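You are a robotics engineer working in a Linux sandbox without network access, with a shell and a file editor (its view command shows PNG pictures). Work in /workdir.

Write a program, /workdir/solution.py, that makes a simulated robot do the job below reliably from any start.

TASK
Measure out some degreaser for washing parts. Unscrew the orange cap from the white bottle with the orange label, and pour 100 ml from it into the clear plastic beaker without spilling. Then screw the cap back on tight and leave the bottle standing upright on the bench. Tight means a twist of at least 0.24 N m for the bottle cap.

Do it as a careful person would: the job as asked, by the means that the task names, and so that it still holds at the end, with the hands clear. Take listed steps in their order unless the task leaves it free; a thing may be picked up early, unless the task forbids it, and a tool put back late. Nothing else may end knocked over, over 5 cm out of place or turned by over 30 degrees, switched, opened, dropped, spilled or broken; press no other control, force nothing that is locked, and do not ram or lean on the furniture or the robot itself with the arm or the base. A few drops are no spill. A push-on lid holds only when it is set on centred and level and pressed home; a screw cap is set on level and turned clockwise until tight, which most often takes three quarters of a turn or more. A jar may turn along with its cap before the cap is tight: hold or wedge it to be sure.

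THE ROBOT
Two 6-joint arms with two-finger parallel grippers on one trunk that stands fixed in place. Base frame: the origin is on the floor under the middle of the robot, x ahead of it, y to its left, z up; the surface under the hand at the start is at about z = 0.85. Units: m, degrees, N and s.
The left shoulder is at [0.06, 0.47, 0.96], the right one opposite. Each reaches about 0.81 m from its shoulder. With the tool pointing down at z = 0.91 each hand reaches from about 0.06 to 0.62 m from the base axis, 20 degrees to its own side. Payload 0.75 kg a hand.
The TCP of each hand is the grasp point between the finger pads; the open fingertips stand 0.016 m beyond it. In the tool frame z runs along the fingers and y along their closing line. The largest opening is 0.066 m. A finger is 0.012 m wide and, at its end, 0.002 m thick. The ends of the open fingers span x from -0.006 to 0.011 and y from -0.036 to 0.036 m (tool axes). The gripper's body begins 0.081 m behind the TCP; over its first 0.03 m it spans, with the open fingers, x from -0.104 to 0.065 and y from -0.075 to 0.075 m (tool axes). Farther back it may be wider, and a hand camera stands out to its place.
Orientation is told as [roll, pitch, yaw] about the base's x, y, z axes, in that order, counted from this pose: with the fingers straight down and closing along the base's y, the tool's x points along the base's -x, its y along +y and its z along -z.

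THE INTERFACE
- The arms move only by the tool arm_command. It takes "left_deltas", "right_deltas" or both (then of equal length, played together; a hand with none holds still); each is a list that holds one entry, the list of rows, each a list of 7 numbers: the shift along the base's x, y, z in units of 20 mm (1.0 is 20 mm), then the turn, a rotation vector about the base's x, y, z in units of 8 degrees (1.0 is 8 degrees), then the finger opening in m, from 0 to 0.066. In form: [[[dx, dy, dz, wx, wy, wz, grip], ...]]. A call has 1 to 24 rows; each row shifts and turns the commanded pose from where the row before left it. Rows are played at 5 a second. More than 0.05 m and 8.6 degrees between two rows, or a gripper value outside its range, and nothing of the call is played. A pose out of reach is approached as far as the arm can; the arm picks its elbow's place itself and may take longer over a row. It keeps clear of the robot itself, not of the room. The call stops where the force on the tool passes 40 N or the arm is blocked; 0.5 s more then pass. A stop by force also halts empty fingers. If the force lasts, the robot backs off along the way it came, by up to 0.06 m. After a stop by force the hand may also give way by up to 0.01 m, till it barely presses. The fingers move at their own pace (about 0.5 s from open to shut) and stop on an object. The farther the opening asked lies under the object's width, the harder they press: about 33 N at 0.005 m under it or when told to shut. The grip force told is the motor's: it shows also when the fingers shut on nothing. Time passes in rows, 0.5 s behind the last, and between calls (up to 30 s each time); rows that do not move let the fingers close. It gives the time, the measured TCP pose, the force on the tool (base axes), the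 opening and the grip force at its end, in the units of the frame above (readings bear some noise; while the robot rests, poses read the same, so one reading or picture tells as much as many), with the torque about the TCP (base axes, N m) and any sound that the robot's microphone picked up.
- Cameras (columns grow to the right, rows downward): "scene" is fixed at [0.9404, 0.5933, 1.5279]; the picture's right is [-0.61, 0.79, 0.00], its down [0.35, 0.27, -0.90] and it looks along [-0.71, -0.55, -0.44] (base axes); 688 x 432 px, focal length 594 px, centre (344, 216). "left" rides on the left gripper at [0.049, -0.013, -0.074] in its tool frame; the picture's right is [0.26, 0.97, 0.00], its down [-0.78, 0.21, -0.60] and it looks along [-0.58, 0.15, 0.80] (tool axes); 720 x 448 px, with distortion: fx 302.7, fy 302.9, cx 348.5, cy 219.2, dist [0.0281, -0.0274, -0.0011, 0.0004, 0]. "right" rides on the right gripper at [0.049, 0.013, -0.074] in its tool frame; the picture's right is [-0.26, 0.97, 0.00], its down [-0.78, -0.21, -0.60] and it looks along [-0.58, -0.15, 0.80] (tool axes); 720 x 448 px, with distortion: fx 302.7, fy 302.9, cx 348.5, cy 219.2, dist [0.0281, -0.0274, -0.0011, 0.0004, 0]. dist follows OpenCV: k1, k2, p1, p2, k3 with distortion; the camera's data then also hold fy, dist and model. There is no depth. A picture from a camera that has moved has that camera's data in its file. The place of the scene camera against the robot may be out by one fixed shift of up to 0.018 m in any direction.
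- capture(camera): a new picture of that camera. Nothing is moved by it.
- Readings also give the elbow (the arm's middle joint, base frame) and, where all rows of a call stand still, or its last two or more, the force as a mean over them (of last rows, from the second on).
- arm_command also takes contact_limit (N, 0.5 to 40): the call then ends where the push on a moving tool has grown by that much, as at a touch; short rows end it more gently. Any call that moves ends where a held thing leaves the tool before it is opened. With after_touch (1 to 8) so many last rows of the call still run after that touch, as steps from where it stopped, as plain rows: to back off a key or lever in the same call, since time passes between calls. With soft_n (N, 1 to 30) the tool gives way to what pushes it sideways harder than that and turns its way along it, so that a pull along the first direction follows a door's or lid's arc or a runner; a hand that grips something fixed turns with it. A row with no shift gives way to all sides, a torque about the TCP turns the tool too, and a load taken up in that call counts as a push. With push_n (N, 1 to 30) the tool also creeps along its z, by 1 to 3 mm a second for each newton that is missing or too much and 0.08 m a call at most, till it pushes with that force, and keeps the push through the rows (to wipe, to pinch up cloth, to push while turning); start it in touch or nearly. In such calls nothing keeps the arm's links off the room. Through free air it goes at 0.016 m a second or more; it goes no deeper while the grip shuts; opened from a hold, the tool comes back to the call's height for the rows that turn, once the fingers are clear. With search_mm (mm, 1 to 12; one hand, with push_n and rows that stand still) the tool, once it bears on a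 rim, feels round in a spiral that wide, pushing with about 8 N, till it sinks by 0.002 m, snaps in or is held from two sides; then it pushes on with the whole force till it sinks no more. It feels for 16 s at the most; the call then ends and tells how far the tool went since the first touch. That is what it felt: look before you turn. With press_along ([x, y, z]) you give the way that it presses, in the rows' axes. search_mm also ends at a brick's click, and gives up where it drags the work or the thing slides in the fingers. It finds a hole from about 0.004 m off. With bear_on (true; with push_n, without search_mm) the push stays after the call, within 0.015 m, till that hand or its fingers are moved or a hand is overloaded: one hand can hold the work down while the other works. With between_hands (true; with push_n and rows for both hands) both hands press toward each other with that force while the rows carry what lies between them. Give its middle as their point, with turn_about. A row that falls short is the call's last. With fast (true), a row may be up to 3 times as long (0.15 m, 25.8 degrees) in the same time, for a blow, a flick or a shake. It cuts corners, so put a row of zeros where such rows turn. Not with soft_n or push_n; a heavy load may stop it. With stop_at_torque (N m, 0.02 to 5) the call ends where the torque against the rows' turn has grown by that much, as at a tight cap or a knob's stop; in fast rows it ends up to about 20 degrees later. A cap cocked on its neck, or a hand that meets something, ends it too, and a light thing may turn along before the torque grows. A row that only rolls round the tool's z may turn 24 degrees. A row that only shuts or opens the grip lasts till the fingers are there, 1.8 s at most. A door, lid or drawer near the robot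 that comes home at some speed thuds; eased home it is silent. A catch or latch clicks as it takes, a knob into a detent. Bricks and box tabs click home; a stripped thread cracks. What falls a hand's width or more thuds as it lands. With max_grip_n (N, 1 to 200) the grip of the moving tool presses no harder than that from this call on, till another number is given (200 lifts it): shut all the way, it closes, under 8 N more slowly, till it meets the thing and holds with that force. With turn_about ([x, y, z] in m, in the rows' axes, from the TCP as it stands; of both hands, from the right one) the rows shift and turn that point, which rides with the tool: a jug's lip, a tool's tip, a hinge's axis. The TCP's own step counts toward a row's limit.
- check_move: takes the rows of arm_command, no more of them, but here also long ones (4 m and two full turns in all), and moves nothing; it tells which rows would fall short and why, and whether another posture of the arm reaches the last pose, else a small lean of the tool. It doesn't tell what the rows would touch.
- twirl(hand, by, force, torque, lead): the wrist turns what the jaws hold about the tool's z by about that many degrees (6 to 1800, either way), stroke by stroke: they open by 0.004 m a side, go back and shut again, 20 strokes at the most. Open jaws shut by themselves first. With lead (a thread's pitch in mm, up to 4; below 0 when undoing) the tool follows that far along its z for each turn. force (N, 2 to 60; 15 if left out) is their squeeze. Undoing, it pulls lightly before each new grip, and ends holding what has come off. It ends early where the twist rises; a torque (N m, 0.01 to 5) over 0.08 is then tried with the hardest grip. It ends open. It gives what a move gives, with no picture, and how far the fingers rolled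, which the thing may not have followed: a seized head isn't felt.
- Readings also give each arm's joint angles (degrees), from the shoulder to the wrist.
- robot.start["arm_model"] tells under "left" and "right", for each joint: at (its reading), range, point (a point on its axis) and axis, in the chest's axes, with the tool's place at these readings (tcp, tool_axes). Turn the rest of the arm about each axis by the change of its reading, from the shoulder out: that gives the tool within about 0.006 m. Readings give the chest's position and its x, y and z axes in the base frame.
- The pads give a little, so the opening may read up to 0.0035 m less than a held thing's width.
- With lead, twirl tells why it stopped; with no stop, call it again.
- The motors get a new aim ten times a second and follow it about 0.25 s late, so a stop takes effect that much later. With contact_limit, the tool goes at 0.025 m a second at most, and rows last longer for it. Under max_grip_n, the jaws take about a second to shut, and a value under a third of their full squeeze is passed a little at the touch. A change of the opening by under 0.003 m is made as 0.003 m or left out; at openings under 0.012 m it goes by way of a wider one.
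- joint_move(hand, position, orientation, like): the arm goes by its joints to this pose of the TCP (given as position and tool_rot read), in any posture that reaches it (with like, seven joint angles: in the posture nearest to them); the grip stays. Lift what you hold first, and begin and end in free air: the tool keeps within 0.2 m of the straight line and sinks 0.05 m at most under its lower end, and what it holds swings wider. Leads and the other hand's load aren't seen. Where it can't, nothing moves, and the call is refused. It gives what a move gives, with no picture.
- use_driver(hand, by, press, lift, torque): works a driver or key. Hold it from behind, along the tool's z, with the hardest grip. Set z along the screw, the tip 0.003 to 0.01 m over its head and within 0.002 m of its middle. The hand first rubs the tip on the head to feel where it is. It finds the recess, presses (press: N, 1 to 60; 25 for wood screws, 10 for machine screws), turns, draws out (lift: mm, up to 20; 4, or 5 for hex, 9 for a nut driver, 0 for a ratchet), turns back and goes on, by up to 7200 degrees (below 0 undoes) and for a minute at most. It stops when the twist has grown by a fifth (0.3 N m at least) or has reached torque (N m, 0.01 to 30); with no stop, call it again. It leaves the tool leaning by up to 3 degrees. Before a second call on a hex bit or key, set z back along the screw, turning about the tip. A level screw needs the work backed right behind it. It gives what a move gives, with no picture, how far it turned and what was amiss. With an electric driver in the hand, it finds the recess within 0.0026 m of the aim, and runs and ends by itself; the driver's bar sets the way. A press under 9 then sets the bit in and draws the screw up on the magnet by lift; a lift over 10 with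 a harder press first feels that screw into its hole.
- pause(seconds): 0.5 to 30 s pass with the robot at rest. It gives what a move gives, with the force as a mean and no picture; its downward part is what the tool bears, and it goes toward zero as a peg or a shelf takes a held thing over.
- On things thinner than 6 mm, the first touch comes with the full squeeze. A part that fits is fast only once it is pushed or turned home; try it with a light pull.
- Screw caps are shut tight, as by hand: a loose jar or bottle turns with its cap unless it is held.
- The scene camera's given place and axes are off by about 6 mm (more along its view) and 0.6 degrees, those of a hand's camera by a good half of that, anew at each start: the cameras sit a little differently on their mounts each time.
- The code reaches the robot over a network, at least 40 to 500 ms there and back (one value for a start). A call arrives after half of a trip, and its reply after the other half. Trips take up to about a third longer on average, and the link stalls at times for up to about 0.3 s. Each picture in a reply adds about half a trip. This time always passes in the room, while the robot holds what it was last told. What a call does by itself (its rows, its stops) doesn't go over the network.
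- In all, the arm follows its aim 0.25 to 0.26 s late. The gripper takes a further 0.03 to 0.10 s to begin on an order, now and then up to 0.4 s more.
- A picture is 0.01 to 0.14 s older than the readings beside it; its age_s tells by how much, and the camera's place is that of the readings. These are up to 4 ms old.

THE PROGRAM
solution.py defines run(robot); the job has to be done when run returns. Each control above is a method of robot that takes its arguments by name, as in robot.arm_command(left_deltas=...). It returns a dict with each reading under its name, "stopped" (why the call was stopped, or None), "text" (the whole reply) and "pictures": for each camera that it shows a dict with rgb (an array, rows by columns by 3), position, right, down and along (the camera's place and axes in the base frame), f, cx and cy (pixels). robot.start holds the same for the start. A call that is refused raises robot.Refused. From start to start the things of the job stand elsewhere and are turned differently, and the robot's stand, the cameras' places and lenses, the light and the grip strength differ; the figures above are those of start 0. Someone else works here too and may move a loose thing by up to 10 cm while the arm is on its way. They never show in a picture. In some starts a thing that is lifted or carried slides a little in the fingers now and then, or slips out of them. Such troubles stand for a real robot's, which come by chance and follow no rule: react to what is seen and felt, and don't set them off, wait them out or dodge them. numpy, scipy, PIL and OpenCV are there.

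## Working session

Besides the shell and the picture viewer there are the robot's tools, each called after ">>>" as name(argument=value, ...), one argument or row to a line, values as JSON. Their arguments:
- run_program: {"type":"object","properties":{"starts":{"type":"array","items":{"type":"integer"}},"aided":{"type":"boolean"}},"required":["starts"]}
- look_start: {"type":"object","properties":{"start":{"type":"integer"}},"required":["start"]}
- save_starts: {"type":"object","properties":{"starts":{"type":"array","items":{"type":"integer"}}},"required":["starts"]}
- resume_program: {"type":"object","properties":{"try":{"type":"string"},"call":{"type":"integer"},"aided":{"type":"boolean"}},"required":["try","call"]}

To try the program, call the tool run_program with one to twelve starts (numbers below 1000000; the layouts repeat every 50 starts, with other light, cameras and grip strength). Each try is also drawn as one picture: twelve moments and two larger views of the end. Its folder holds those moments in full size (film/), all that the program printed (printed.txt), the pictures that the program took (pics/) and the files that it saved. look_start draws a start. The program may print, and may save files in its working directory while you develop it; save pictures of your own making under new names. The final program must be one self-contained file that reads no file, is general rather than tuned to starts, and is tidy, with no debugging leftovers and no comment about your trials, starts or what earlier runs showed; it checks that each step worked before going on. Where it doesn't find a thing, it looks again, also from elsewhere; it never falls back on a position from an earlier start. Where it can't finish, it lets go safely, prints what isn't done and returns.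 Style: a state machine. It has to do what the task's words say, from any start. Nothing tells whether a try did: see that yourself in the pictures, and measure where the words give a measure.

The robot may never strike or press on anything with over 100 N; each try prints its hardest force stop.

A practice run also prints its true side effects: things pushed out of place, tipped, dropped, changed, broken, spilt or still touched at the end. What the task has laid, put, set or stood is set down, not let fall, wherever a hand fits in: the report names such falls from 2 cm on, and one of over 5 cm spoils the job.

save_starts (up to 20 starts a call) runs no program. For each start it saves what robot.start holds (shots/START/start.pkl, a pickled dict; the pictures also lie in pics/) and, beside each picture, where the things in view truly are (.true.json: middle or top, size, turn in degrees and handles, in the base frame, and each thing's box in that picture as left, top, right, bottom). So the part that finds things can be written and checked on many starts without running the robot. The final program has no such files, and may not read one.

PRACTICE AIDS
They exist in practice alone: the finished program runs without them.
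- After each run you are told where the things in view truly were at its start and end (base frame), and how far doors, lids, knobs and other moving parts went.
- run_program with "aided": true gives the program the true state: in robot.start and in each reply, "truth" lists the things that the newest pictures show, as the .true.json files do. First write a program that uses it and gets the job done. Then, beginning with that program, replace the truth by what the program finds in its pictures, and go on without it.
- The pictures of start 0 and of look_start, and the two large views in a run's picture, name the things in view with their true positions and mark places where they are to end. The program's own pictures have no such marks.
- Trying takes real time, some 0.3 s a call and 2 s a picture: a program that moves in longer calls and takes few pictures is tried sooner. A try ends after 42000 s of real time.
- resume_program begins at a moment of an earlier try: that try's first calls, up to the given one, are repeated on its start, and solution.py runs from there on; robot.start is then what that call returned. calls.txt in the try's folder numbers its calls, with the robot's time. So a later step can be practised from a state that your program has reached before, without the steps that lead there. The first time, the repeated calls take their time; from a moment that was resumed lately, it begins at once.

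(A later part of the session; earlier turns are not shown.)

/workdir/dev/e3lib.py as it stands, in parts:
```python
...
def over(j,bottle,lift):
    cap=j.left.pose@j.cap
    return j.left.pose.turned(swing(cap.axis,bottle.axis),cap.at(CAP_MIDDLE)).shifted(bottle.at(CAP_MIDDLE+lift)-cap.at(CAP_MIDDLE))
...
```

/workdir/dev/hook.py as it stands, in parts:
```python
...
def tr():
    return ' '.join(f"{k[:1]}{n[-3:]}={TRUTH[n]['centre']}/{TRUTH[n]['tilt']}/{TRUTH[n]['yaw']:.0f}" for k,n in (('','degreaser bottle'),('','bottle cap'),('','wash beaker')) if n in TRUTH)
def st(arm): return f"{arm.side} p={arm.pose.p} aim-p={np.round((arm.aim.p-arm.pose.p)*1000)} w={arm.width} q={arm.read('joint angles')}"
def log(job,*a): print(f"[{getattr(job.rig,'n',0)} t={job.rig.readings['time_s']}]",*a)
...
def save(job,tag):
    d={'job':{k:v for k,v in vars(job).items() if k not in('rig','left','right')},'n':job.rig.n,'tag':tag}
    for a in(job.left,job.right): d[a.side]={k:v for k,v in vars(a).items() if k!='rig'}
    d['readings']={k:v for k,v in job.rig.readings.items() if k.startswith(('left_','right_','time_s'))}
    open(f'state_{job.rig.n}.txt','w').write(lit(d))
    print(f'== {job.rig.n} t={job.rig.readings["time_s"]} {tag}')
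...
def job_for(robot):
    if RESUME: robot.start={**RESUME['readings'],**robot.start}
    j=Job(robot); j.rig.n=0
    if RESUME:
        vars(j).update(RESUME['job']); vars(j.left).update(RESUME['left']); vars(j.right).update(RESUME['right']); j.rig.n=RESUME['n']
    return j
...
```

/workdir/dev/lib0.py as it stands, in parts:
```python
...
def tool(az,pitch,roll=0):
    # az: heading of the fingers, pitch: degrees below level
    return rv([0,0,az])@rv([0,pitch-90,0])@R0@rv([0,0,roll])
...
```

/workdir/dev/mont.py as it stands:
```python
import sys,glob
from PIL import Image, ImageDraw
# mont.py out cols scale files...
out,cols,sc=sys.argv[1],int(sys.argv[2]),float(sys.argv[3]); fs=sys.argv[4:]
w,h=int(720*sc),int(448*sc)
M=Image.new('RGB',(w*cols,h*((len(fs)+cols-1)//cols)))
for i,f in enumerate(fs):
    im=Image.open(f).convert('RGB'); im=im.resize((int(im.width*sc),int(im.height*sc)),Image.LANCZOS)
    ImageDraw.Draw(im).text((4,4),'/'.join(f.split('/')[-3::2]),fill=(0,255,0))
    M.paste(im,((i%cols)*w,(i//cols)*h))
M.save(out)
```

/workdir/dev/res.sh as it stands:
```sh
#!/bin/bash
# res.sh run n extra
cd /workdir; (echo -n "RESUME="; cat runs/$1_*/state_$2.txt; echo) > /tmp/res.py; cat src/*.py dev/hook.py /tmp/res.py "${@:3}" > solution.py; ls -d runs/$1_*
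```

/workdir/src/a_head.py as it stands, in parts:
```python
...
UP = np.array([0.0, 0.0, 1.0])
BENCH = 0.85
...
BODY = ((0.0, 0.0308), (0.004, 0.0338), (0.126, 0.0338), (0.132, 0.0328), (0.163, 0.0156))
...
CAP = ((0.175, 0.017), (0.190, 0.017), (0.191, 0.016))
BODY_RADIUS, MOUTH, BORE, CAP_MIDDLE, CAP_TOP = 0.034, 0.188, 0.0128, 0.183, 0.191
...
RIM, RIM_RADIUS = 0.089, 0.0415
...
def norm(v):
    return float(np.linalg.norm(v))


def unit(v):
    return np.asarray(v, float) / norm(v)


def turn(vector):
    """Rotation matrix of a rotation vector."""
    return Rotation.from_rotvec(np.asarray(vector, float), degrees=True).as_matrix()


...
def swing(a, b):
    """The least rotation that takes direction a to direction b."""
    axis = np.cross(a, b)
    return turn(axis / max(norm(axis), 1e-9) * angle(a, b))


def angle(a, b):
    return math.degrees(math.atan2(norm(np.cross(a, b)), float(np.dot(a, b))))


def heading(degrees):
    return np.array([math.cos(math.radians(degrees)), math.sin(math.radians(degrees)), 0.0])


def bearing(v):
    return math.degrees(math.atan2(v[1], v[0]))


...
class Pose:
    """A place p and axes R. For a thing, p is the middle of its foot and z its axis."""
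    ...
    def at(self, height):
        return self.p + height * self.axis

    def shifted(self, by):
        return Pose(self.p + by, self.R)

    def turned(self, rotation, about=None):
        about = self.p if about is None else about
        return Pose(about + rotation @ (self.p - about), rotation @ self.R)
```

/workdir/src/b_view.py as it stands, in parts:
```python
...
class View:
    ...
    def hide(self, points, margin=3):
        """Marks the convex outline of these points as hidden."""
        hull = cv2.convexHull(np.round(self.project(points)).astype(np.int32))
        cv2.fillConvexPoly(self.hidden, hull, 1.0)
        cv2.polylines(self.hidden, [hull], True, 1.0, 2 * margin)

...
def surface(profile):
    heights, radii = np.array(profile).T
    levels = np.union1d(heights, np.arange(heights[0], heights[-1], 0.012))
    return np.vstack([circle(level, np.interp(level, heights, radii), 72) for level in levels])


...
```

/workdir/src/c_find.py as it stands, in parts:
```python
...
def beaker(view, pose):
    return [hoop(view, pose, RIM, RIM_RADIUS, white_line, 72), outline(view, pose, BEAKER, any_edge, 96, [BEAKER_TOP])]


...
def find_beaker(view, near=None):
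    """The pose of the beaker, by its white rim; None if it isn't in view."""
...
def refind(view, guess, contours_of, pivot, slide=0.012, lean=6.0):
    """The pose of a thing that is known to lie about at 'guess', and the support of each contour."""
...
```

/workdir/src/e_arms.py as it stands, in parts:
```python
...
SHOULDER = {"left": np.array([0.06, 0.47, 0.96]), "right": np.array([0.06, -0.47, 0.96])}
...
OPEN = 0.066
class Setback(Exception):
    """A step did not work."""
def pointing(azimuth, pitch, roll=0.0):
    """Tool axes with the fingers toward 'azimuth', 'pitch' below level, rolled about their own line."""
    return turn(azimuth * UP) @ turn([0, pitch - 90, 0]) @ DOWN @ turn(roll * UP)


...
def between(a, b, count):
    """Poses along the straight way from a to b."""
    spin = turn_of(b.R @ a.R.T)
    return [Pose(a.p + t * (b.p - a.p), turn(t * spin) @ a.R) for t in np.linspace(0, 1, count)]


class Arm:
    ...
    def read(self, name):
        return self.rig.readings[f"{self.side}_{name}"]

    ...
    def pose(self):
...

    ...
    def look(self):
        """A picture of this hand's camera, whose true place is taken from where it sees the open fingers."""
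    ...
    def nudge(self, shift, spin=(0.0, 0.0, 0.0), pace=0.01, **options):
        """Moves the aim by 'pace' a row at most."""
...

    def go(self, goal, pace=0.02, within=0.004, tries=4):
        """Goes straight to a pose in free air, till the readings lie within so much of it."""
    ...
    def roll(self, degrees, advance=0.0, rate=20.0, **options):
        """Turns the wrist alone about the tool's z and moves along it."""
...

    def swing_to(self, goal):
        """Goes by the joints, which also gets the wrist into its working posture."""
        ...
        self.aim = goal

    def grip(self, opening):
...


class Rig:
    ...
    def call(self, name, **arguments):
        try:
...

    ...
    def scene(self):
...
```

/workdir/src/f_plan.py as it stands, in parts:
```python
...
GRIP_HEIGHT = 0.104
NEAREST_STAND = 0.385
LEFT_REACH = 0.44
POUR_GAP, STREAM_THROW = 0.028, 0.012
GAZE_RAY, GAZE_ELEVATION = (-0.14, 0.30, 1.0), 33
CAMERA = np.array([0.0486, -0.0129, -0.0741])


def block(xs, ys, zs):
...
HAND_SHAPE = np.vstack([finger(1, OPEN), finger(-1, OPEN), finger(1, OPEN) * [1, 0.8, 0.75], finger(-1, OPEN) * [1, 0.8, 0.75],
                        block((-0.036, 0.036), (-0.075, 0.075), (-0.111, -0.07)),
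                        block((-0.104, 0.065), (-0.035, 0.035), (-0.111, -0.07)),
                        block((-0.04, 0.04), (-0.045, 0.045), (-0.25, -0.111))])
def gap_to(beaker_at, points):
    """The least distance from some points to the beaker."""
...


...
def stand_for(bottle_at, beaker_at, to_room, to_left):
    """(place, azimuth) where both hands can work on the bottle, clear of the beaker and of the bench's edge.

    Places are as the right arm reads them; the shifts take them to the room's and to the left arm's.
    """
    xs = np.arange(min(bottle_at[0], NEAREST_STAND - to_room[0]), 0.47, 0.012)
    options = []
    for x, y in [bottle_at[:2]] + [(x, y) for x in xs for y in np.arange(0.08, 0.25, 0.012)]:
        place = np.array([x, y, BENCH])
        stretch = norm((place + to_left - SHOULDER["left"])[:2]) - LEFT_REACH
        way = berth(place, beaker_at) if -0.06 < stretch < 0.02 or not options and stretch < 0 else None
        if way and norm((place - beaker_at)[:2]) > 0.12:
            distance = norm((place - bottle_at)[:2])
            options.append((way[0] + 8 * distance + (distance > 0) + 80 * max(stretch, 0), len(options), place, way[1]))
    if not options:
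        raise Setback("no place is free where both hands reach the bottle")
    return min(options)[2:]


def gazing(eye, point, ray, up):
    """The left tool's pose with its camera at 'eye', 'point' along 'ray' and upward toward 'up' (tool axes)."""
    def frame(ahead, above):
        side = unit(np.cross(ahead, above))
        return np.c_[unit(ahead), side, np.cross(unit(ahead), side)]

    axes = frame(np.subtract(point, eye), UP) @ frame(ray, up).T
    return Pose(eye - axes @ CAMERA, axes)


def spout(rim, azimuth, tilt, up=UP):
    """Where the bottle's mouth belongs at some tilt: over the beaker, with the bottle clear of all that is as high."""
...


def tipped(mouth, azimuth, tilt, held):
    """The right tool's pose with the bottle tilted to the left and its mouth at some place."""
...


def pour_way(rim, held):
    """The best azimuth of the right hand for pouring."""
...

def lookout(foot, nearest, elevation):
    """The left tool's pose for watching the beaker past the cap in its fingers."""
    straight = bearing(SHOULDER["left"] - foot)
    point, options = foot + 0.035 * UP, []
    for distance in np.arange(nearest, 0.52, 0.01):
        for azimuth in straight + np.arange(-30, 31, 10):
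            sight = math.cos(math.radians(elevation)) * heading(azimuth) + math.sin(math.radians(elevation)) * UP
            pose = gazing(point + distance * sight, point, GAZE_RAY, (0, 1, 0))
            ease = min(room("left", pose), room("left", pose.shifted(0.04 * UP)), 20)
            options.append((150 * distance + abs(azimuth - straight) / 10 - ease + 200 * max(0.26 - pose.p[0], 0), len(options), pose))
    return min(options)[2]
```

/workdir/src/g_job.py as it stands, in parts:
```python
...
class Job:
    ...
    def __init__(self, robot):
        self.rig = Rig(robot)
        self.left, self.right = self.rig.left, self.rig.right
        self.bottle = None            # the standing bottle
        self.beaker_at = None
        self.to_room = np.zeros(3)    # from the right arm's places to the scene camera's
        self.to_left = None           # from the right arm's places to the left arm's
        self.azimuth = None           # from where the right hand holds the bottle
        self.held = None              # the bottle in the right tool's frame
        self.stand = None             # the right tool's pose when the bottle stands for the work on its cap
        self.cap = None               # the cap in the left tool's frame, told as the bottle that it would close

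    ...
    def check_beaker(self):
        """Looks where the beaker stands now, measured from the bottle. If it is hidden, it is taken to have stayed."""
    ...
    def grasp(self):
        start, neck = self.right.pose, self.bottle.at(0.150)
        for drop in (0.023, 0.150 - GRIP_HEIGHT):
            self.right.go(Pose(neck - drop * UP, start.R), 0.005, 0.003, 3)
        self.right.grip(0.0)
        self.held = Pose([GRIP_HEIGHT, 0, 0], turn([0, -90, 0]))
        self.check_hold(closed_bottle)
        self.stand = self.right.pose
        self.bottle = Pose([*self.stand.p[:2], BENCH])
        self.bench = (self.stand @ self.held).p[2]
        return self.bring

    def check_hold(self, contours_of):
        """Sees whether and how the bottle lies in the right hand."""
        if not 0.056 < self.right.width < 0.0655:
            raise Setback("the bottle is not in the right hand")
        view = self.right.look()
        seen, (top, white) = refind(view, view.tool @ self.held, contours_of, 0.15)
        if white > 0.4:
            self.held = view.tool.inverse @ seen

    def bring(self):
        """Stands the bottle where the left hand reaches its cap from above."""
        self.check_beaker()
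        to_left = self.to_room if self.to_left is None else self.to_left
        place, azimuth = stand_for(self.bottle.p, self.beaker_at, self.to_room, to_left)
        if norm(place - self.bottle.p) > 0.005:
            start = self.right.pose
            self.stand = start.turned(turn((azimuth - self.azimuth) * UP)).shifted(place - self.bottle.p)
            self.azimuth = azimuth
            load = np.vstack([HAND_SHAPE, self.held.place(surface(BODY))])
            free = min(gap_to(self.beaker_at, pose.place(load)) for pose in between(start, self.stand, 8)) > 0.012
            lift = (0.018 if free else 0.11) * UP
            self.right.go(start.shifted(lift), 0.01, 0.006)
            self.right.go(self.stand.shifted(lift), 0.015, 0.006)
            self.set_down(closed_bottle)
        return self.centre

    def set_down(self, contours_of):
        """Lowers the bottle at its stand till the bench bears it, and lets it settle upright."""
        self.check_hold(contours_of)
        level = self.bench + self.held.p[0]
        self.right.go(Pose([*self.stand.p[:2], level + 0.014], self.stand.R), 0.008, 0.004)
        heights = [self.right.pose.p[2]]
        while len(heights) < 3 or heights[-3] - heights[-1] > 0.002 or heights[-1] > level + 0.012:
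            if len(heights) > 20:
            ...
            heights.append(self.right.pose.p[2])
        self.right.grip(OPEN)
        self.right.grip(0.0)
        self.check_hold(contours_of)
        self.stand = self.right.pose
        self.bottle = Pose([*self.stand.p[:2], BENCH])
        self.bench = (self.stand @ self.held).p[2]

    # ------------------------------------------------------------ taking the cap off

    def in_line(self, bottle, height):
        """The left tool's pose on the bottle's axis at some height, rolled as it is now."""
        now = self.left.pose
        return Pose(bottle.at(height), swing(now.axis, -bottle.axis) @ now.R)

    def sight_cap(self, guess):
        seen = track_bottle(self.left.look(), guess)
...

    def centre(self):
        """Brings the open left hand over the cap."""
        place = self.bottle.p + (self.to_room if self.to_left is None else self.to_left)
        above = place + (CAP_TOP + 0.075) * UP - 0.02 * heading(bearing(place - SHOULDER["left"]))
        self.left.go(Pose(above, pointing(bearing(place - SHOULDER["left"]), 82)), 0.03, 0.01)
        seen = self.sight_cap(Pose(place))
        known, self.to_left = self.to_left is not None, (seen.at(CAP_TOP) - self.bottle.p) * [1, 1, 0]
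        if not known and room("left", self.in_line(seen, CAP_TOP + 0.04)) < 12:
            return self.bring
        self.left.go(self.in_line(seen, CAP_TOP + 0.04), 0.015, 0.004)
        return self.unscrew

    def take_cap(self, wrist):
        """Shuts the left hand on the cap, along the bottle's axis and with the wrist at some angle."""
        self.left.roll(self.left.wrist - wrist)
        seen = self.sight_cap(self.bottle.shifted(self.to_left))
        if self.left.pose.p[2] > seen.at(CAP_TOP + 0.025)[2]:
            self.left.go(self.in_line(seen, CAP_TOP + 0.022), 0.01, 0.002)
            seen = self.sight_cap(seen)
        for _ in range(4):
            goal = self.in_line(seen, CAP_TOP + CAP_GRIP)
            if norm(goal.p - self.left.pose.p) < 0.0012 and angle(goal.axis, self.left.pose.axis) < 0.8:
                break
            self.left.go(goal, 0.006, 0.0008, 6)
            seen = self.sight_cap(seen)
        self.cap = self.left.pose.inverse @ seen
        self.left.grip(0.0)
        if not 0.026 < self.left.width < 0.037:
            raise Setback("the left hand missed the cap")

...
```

```bash
cd /workdir && python - <<'E'
p='src/f_plan.py'; s=open(p).read()
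s=s.replace("LEFT_REACH = 0.44\n","LEFT_REACH, LIFTING_REACH = 0.455, 0.70\n")
s=s.replace('''            distance = norm((place - bottle_at)[:2])
            options.append((way[0] + 8 * distance + (distance > 0) + 80 * max(stretch, 0), len(options), place, way[1]))
''','''            distance = norm((place - bottle_at)[:2])
            strain = 80 * max(stretch, 0) + 40 * max(norm((place - SHOULDER["right"])[:2]) - LIFTING_REACH, 0)
            options.append((way[0] + 8 * distance + (distance > 0) + strain, len(options), place, way[1]))
''')
s=s.replace('''def gazing(eye''','''def holding(bottle, azimuth, held):
    """The right tool's pose that puts the held bottle at some pose."""
    axes = pointing(azimuth, 0)
    axes = swing(axes @ held.axis, bottle.axis) @ axes
    return Pose(bottle.p - axes @ held.p, axes)


def gazing(eye''')
s=s.replace('''CAMERA = np.array([0.0486, -0.0129, -0.0741])
''','''CAMERA = np.array([0.0486, -0.0129, -0.0741])
PARK = Pose([0.30, 0.45, 1.17], pointing(0, 80, -90))
''')
open(p,'w').write(s)

p='src/g_job.py'; s=open(p).read()
old=s[s.index("        self.held = Pose([GRIP_HEIGHT, 0, 0]"):s.index("    # ------------------------------------------------------------ taking the cap off")]
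new='''        self.held = Pose([GRIP_HEIGHT, 0, 0], turn([0, -90, 0]))
        self.check_hold()
        self.bottle = self.right.pose @ self.held
        return self.bring

    def check_hold(self):
        """Sees whether and how the bottle lies in the right hand."""
        if not 0.056 < self.right.width < 0.0655:
            raise Setback("the bottle is not in the right hand")
        view = self.right.look()
        seen, (top, white) = refind(view, view.tool @ self.held, closed_bottle if self.cap is None else open_bottle, 0.15)
        if white > 0.4:
            self.held = view.tool.inverse @ seen

    def clearance(self, tool):
        """How far the right hand and the bottle in it would be from the beaker."""
        return gap_to(self.beaker_at, tool.place(np.vstack([HAND_SHAPE, self.held.place(surface(BODY))])))

    def lift(self):
        """Takes the bottle off the bench. Far out the shoulder is too weak for that, so the bottle is slid in first."""
        arm, height = self.right, self.right.pose.p[2]
        for _ in range(7):
            outward = (arm.pose.p - SHOULDER["right"]) * [1, 1, 0]
            while norm(outward) < LIFTING_REACH + 0.025 and arm.aim.p[2] - arm.pose.p[2] < 0.06:
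                if not arm.nudge(0.012 * UP, pace=0.006):
                    break
                if arm.pose.p[2] > height + 0.008:
                    return
            ways = [-0.018 * heading(bearing(outward) + off) for off in (0, -25, 25, -50, 50)]
            ways = [way for way in ways if self.clearance(arm.pose.shifted(way)) > 0.01]
            if not ways:
                break
            arm.nudge((arm.pose.p[2] + 0.035 - arm.aim.p[2]) * UP)
            arm.nudge(ways[0], pace=0.004)
        raise Setback("the right arm does not lift the bottle")

    def bring(self):
        """Stands the bottle where the left hand reaches its cap from above."""
        self.check_beaker()
        to_left = self.to_room if self.to_left is None else self.to_left
        place, azimuth = stand_for(self.bottle.p, self.beaker_at, self.to_room, to_left)
        shift = (place - self.bottle.p) * [1, 1, 0]
        if norm(shift) > 0.005:
            self.lift()
            self.bottle = self.bottle.turned(turn((azimuth - self.azimuth) * UP)).shifted(shift)
            self.azimuth = azimuth
            start, goal = self.right.pose, holding(self.bottle.shifted(0.02 * UP), azimuth, self.held)
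            if min(map(self.clearance, between(start, goal, 8))) < 0.012:
                goal = goal.shifted(0.09 * UP)
                self.right.go(start.shifted(0.10 * UP), 0.01, 0.008)
            self.right.go(goal, 0.015, 0.008)
            self.set_down()
        return self.centre

    def set_down(self):
        """Lowers the bottle at its stand till the bench bears it, and lets it settle upright."""
        self.check_hold()
        goal = holding(self.bottle, self.azimuth, self.held)
        self.right.go(goal.shifted(0.014 * UP), 0.008, 0.005)
        heights = [self.right.pose.p[2]]
        while len(heights) < 3 or heights[-3] - heights[-1] > 0.002 or self.right.aim.p[2] > heights[-1] + 0.012:
            if len(heights) > 25:
                raise Setback("the bottle does not come down on the bench")
            self.right.nudge(-0.005 * UP, pace=0.005)
            heights.append(self.right.pose.p[2])
        self.right.grip(OPEN)
        self.right.grip(0.0)
        self.check_hold()
        self.bottle = self.right.pose @ self.held

'''
s=s.replace(old,new)
s=s.replace('''        place = self.bottle.p + (self.to_room if self.to_left is None else self.to_left)
''','''        place = np.r_[(self.bottle.p + (self.to_room if self.to_left is None else self.to_left))[:2], BENCH]
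''')
s=s.replace("(seen.at(CAP_TOP) - self.bottle.p) * [1, 1, 0]","seen.at(CAP_TOP) - CAP_TOP * UP - self.bottle.p")
s=s.replace("self.sight_cap(self.bottle.shifted(self.to_left))","self.sight_cap(Pose(self.bottle.p + self.to_left))")
s=s.replace('''        self.stand = None             # the right tool's pose when the bottle stands for the work on its cap
''','')
open(p,'w').write(s)
E
cat > dev/e5.py <<'E'
def run(robot):
    j=job_for(robot); L,R=j.left,j.right
    j.bottle=R.pose@j.held
    L.swing_to(PARK); j.check_beaker()
    rim=np.array([*j.beaker_at[:2],j.bottle.p[2]+RIM]); az=pour_way(rim,j.held)
    up=.03*UP
    j.lift(); log(j,st(R))
    start=R.pose; over=tipped(spout(rim,az,0)+up,az,0,j.held)
    R.go(Pose([*(start.p-.03*unit(start.p-SHOULDER['right']))[:2],over.p[2]],start.R),.01,.008); j.check_hold()
    R.go(over,.015,.008); j.rig.scene(); log(j,st(R),tr())
    foot=np.array([*(j.beaker_at+j.to_room)[:2],BENCH])
    L.swing_to(lookout(foot,.37,40)); v=L.look(); b=find_beaker(v,foot); log(j,st(L),b and (b.p,b.axis),tr())
    for t in (20,40,55):
        R.go(tipped(spout(rim,az,t)+up,az,t,j.held),.012,.008,2)
    j.check_hold(); L.look(); log(j,st(R),(R.pose@j.held).at(MOUTH),tr())
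    j.rim,j.az=rim,az
    save(j,'tilted')
E
dev/res.sh 018 118 dev/e5.py
```

```text
runs/018_start0
```

>>> resume_program(
  try="018_start0",
  call=118,
  aided=true,
)

```text
start 0: the program ran to its end; ended at 191 s after 28 calls; force stops 0; side effects: degreaser tipped; degreaser is still touched; degreaser/cap is still touched; picture: runs/030_start0/film.png
truly, at the start (base frame, m): degreaser bottle middle [0.462, -0.044, 0.944], turned 11.0 degrees; wash beaker middle [0.512, -0.183, 0.895], turned -12.0 degrees; bottle cap middle [0.462, -0.044, 1.033], turned 11.0 degrees; test lead plug middle [0.591, 0.516, 0.855], turned 96.0 degrees; lock ring middle [0.6, -0.38, 0.9], turned -90.0 degrees
truly, at the end (base frame, m): degreaser bottle middle [0.519, -0.269, 1.08], turned 7.0 degrees; wash beaker middle [0.512, -0.183, 0.895], turned -12.0 degrees; bottle cap middle [0.357, -0.024, 1.046], turned 112.0 degrees; lock ring middle [0.6, -0.38, 0.9], turned -90.0 degrees; nail brush middle [0.57, -0.47, 0.867], turned -5.0 degrees; left brake handle middle [0.683, -0.063, 0.862], turned to -0.0 degrees (shut 0.0, open 22.0); yellow harness brake connector middle [0.599, 0.139, 0.865], turned -60.0 degrees; right brake handle middle [0.663, 0.055, 0.862], turned to -0.0 degrees (shut 0.0, open 22.0); tin lid middle [0.8, -0.38, 0.876], turned -80.0 degrees; grease tin middle [0.8, -0.38, 0.864], turned -80.0 degrees; harness main connector middle [0.644, 0.137, 0.856], turned 56.0 degrees; left brake lever middle [0.702, 0.002, 0.865], turned -90.0 degrees; harness cable middle [0.64, 0.168, 0.859]; brake lever lead middle [0.699, 0.008, 0.855]; left barrel adjuster middle [0.752, 0.012, 0.865], turned to 0.0 degrees (shut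 0.0, open 1800.0); motor power plug middle [0.834, -0.105, 0.856], turned -165.0 degrees
truly, parts that move: right barrel adjuster turns from 0 (shut) to 1800 (open) degrees: 0 at the start, 0 to 0 on the way, 0 at the end; left brake handle turns from 0 (shut) to 22 (open) degrees: -0 at the start, -0 to -0 on the way, -0 at the end; right brake handle turns from 0 (shut) to 22 (open) degrees: -0 at the start, -0 to -0 on the way, -0 at the end; left barrel adjuster turns from 0 (shut) to 1800 (open) degrees: 0 at the start, 0 to 0 on the way, 0 at the end
[120 t=150.1] check_beaker [ 0.4961 -0.1594  0.9579] to_room=[ 0.0271 -0.0175  0.    ]
[125 t=157.9] right p=[0.3495 0.187  0.9794] aim-p=[ 0. -2. 56.] w=0.0632 q=[69.1, 46.7, 0.0, 72.6, 20.0, -32.0, -18.8]
[130 t=165.2] check_hold held=[-0.5137 -0.8009  5.0484] ax=[-0.9998  0.0202 -0.0007] right p=[0.3357 0.1584 1.112 ] aim-p=[ -3. -11.  47.] w=0.0632 q=[69.3, 29.8, 0.0, 76.3, 31.4, -20.2, -31.4] tle=[0.359, 0.149, 1.091]/1/55 cap=[0.305, 0.449, 1.157]/11/-11 ker=[0.512, -0.183, 0.895]/0/-12
[135 t=174.7] right p=[ 0.4867 -0.1776  1.1182] aim-p=[-1.  3. 13.] w=0.0632 q=[48.6, 4.0, 0.0, 113.3, 60.6, -46.7, -50.2] tle=[0.502, -0.19, 1.092]/4/5 cap=[0.304, 0.449, 1.158]/11/-11 ker=[0.512, -0.183, 0.895]/0/-12
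[138 t=180.0] left p=[ 0.3609 -0.013   1.0515] aim-p=[-2. -0. 12.] w=0.0317 q=[62.3, 22.0, 0.0, 67.4, -14.1, 60.6, -75.8] (array([ 0.5118, -0.17  ,  0.8402]), array([-0.0023, -0.0557,  0.9984])) tle=[0.502, -0.19, 1.093]/4/5 cap=[0.358, -0.024, 1.047]/35/112 ker=[0.512, -0.183, 0.895]/0/-12
[144 t=188.9] check_hold held=[-0.755   0.5395  5.5047] ax=[-0.9996  0.0107 -0.0249] right p=[ 0.5033 -0.2418  1.0995] aim-p=[-5. -4. 23.] w=0.0632 q=[37.9, -0.1, 0.0, 122.3, 44.5, -41.1, -91.1] tle=[0.519, -0.269, 1.08]/54/7 cap=[0.358, -0.024, 1.046]/35/112 ker=[0.512, -0.183, 0.895]/0/-12
[146 t=190.8] right p=[ 0.503  -0.2421  1.0993] aim-p=[-4. -4. 23.] w=0.0632 q=[37.9, -0.2, 0.0, 122.4, 44.5, -41.1, -91.1] [ 0.4938 -0.1726  1.1471] tle=[0.519, -0.269, 1.08]/54/7 cap=[0.357, -0.024, 1.046]/35/112 ker=[0.512, -0.183, 0.895]/0/-12
== 146 t=190.8 tilted
```

```bash
cd /workdir && P=runs/030_start0/pics; python dev/mont.py dev/v.png 2 1 $(ls $P/*_left.png | tail -2) $(ls $P/*_right.png | tail -1) $(ls runs/030_start0/film/* | tail -1); ls $P/*.png | xargs -n1 basename | tr '\n' ' '
```

```text
145_right.png 147_scene.png 158_right.png 164_scene.png 167_left.png 174_right.png 176_left.png 
```

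View /workdir/dev/v.png

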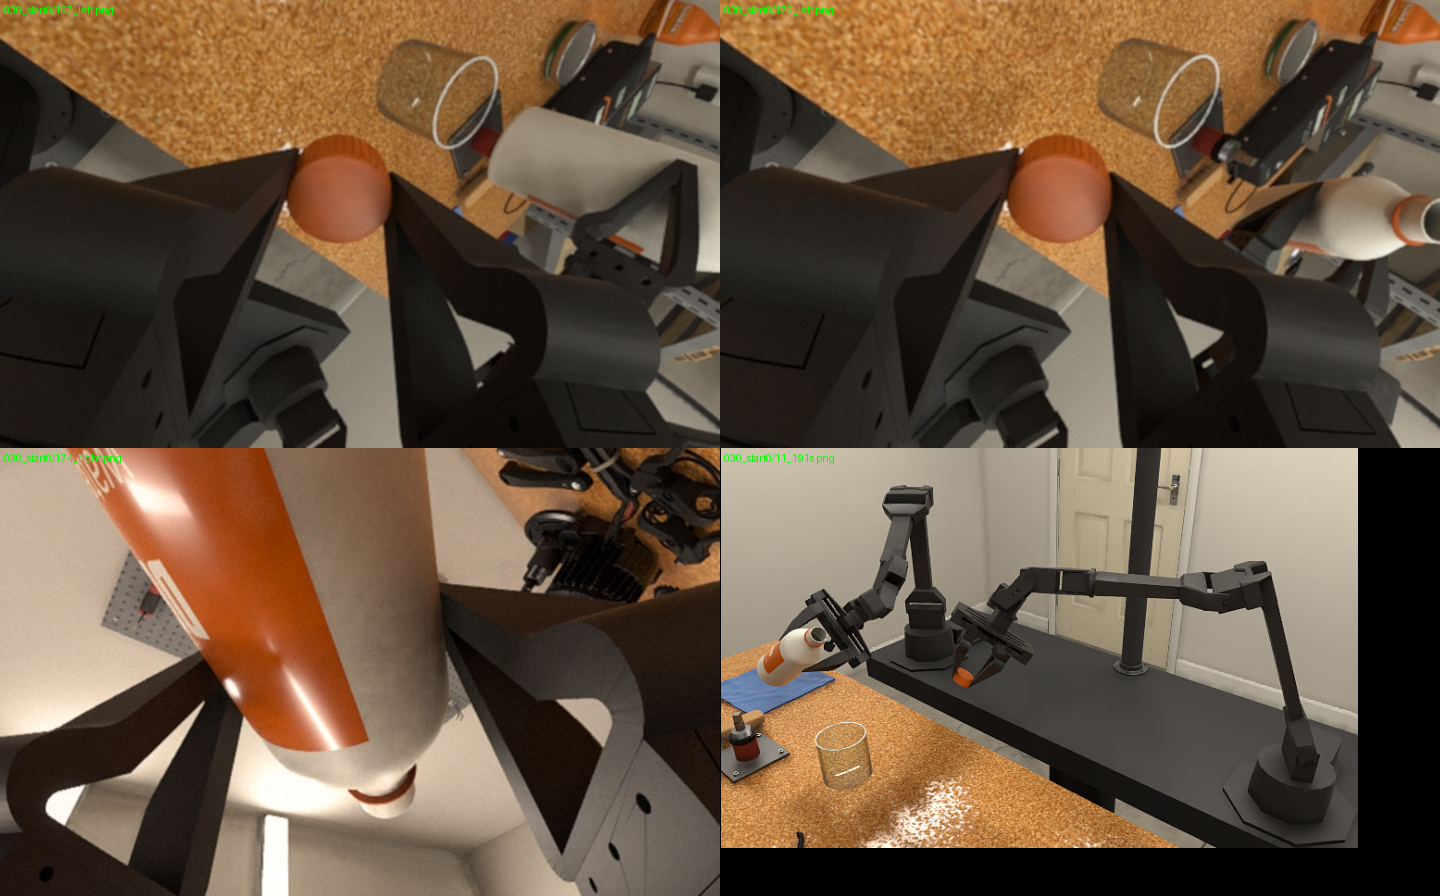

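```bash
cd /workdir && python - <<'E'
p='src/f_plan.py'; s=open(p).read()
s=s.replace("def lookout(foot, nearest, elevation):","def lookout(point, nearest, elevation):")
s=s.replace('''    straight = bearing(SHOULDER["left"] - foot)
    point, options = foot + 0.035 * UP, []
''','''    straight, options = bearing(SHOULDER["left"] - point), []
''')
s=s.replace("GAZE_RAY, GAZE_ELEVATION = (-0.14, 0.30, 1.0), 33","GAZE_RAY = (-0.14, 0.30, 1.0)")
open(p,'w').write(s)
E
cat > dev/e6.py <<'E'
def run(robot):
    j=job_for(robot); L,R=j.left,j.right; rim,az=j.rim,j.az
    R.go(tipped(spout(rim,az,60)+.01*UP,az,60,j.held),.012,.005,3)
    foot=np.array([*(j.beaker_at+j.to_room)[:2],BENCH])
    for t in (60,66):
        v=L.look(); v.hide((v.tool@j.cap).place(surface(CAP))); b=find_beaker(v,foot)
        b,sb=refind(v,b,beaker,RIM,.004,4)
        g=(R.pose@j.held).shifted(b.at(RIM)-rim)
        m,s=refind(v,g,open_bottle,MOUTH,.035,6)
        off=m.at(MOUTH)-spout(b.at(RIM),az,t,b.axis)
        log(j,b.p,b.axis,np.round(sb,2),'mouth-guess',m.at(MOUTH)-g.at(MOUTH),np.round(s,2),'tilt',angle(m.axis,b.axis),'off',off,tr())
        rim=rim+(R.pose@j.held).at(MOUTH)-off-spout(rim,az,t)
        R.go(tipped(spout(rim,az,t+6),az,t+6,j.held),.008,.004,3)
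    L.go(lookout(b.at(.035),.27,33),.01,.006)
    j.rim=rim; save(j,'near')
    for t in range(72,88):
        L.look(); log(j,t,round(angle((R.pose@j.held).axis,UP),1),tr()[:36])
        if t in(75,78,81,84): R.go(tipped(spout(rim,az,t+1),az,t+1,j.held),.008,.001,1)
        else: R.roll(-1)
        j.rig.call('pause',seconds=1.5)
    R.roll(12); j.rig.call('pause',seconds=2); L.look(); j.rig.scene(); save(j,'poured')
E
dev/res.sh 030 146 dev/e6.py
```

```text
runs/030_start0
```

>>> resume_program(
  try="030_start0",
  call=146,
  aided=true,
)

```text
start 0: the program ran to its end; ended at 295 s after 79 calls; force stops 0; side effects: degreaser tipped; degreaser is still touched; degreaser/cap is still touched; picture: runs/031_start0/film.png
truly, at the start (base frame, m): degreaser bottle middle [0.462, -0.044, 0.944], turned 11.0 degrees; wash beaker middle [0.512, -0.183, 0.895], turned -12.0 degrees; bottle cap middle [0.462, -0.044, 1.033], turned 11.0 degrees; test lead plug middle [0.591, 0.516, 0.855], turned 96.0 degrees; lock ring middle [0.6, -0.38, 0.9], turned -90.0 degrees
truly, at the end (base frame, m): degreaser bottle middle [0.526, -0.296, 1.01], turned 6.0 degrees; wash beaker middle [0.512, -0.183, 0.895], turned -12.0 degrees; bottle cap middle [0.38, -0.069, 0.956], turned 110.0 degrees; lock ring middle [0.6, -0.38, 0.9], turned -90.0 degrees; nail brush middle [0.57, -0.47, 0.867], turned -5.0 degrees; left brake handle middle [0.683, -0.063, 0.862], turned to -0.0 degrees (shut 0.0, open 22.0); tin lid middle [0.8, -0.38, 0.876], turned -80.0 degrees; grease tin middle [0.8, -0.38, 0.864], turned -80.0 degrees; microfibre cloth middle [0.43, -0.612, 0.853], its own corners [[0.32, -0.517, 0.854], [0.334, -0.719, 0.853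], [0.538, -0.707, 0.855], [0.525, -0.502, 0.856]], 100% lying open; bike battery middle [0.815, -0.51, 0.895], turned -90.0 degrees; charging plug middle [0.68, -0.603, 0.856], turned 97.0 degrees; motor power plug middle [0.834, -0.105, 0.856], turned -165.0 degrees; wrapped motor power lead middle [0.787, -0.023, 0.86]; motor signal plug middle [0.834, -0.074, 0.855], turned -153.0 degrees; motor signal cable middle [0.795, -0.003, 0.858]; speed sensor lead middle [0.794, 0.004, 0.86]
truly, parts that move: right barrel adjuster turns from 0 (shut) to 1800 (open) degrees: 0 at the start, 0 to 0 on the way, 0 at the end; left brake handle turns from 0 (shut) to 22 (open) degrees: -0 at the start, -0 to -0 on the way, -0 at the end
[150 t=195.3] [ 0.5108 -0.169   0.8406] [-0.0009 -0.0593  0.9982] [1.  0.8] mouth-guess [ 0.0028 -0.0102 -0.0026] [0.98 0.82 0.68] tilt 60.83667692897101 off [ 0.0022 -0.0012  0.0047] tle=[0.522, -0.275, 1.053]/60/6 cap=[0.357, -0.024, 1.046]/35/112 ker=[0.512, -0.183, 0.895]/0/-12
[153 t=199.0] [ 0.511  -0.1692  0.8404] [-0.0009 -0.0585  0.9983] [1.   0.82] mouth-guess [-0.005 -0.     0.003] [0.95 0.77 0.44] tilt 63.635485444773956 off [-0.0041  0.0078  0.0056] tle=[0.521, -0.278, 1.042]/65/6 cap=[0.357, -0.024, 1.046]/35/112 ker=[0.512, -0.183, 0.895]/0/-12
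== 156 t=205.6 near
[158 t=206.9] 72 72.6 tle=[0.526, -0.291, 1.029]/72/6 cap=
[162 t=212.1] 73 73.5 tle=[0.526, -0.291, 1.028]/73/6 cap=
[166 t=217.3] 74 74.6 tle=[0.525, -0.292, 1.027]/74/6 cap=
[170 t=222.6] 75 76.0 tle=[0.525, -0.292, 1.026]/75/6 cap=
[174 t=227.8] 76 76.5 tle=[0.525, -0.294, 1.025]/76/6 cap=
[178 t=232.9] 77 77.3 tle=[0.526, -0.293, 1.025]/76/6 cap=
[182 t=238.2] 78 78.6 tle=[0.526, -0.293, 1.025]/78/6 cap=
[186 t=243.3] 79 79.7 tle=[0.526, -0.292, 1.024]/79/6 cap=
[190 t=248.6] 80 80.4 tle=[0.526, -0.292, 1.023]/79/6 cap=
[194 t=253.7] 81 81.5 tle=[0.526, -0.293, 1.023]/81/6 cap=
[198 t=259.0] 82 82.5 tle=[0.527, -0.295, 1.018]/82/6 cap=
[202 t=264.1] 83 83.7 tle=[0.527, -0.295, 1.017]/83/6 cap=
[206 t=269.4] 84 85.0 tle=[0.527, -0.295, 1.017]/84/7 cap=
[210 t=274.5] 85 85.4 tle=[0.526, -0.296, 1.014]/85/6 cap=
[214 t=279.7] 86 86.6 tle=[0.526, -0.297, 1.013]/86/6 cap=
[218 t=284.9] 87 87.6 tle=[0.526, -0.296, 1.013]/87/6 cap=
== 225 t=294.2 poured
```

```bash
cd /workdir
P=runs/031_start0/pics; ls $P/*_left.png | xargs -n1 basename | tr '\n' ' '; python - <<'E'
import cv2,numpy as np,glob
fs=sorted(glob.glob('/workdir/runs/031_start0/pics/*_left.png'))[2:]
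fs=fs[0:1]+fs[4:]
ims=[]
for f in fs[:15]:
    im=cv2.imread(f)[0:230,350:700]; im=cv2.rotate(im,cv2.ROTATE_90_COUNTERCLOCKWISE); im=cv2.resize(im,None,fx=1.15,fy=1.15,interpolation=cv2.INTER_CUBIC)
    cv2.putText(im,f[-12:-9],(4,18),0,.6,(0,255,0),2); ims.append(im)
while len(ims)%7: ims.append(ims[0]*0)
cv2.imwrite('/workdir/dev/v.png',np.vstack([np.hstack(ims[i:i+7]) for i in range(0,len(ims),7)]))
E
```

```text
178_left.png 183_left.png 186_left.png 192_left.png 196_left.png 201_left.png 205_left.png 210_left.png 214_left.png 218_left.png 223_left.png 227_left.png 231_left.png 236_left.png 240_left.png 245_left.png 249_left.png 253_left.png 258_left.png 264_left.png 
```

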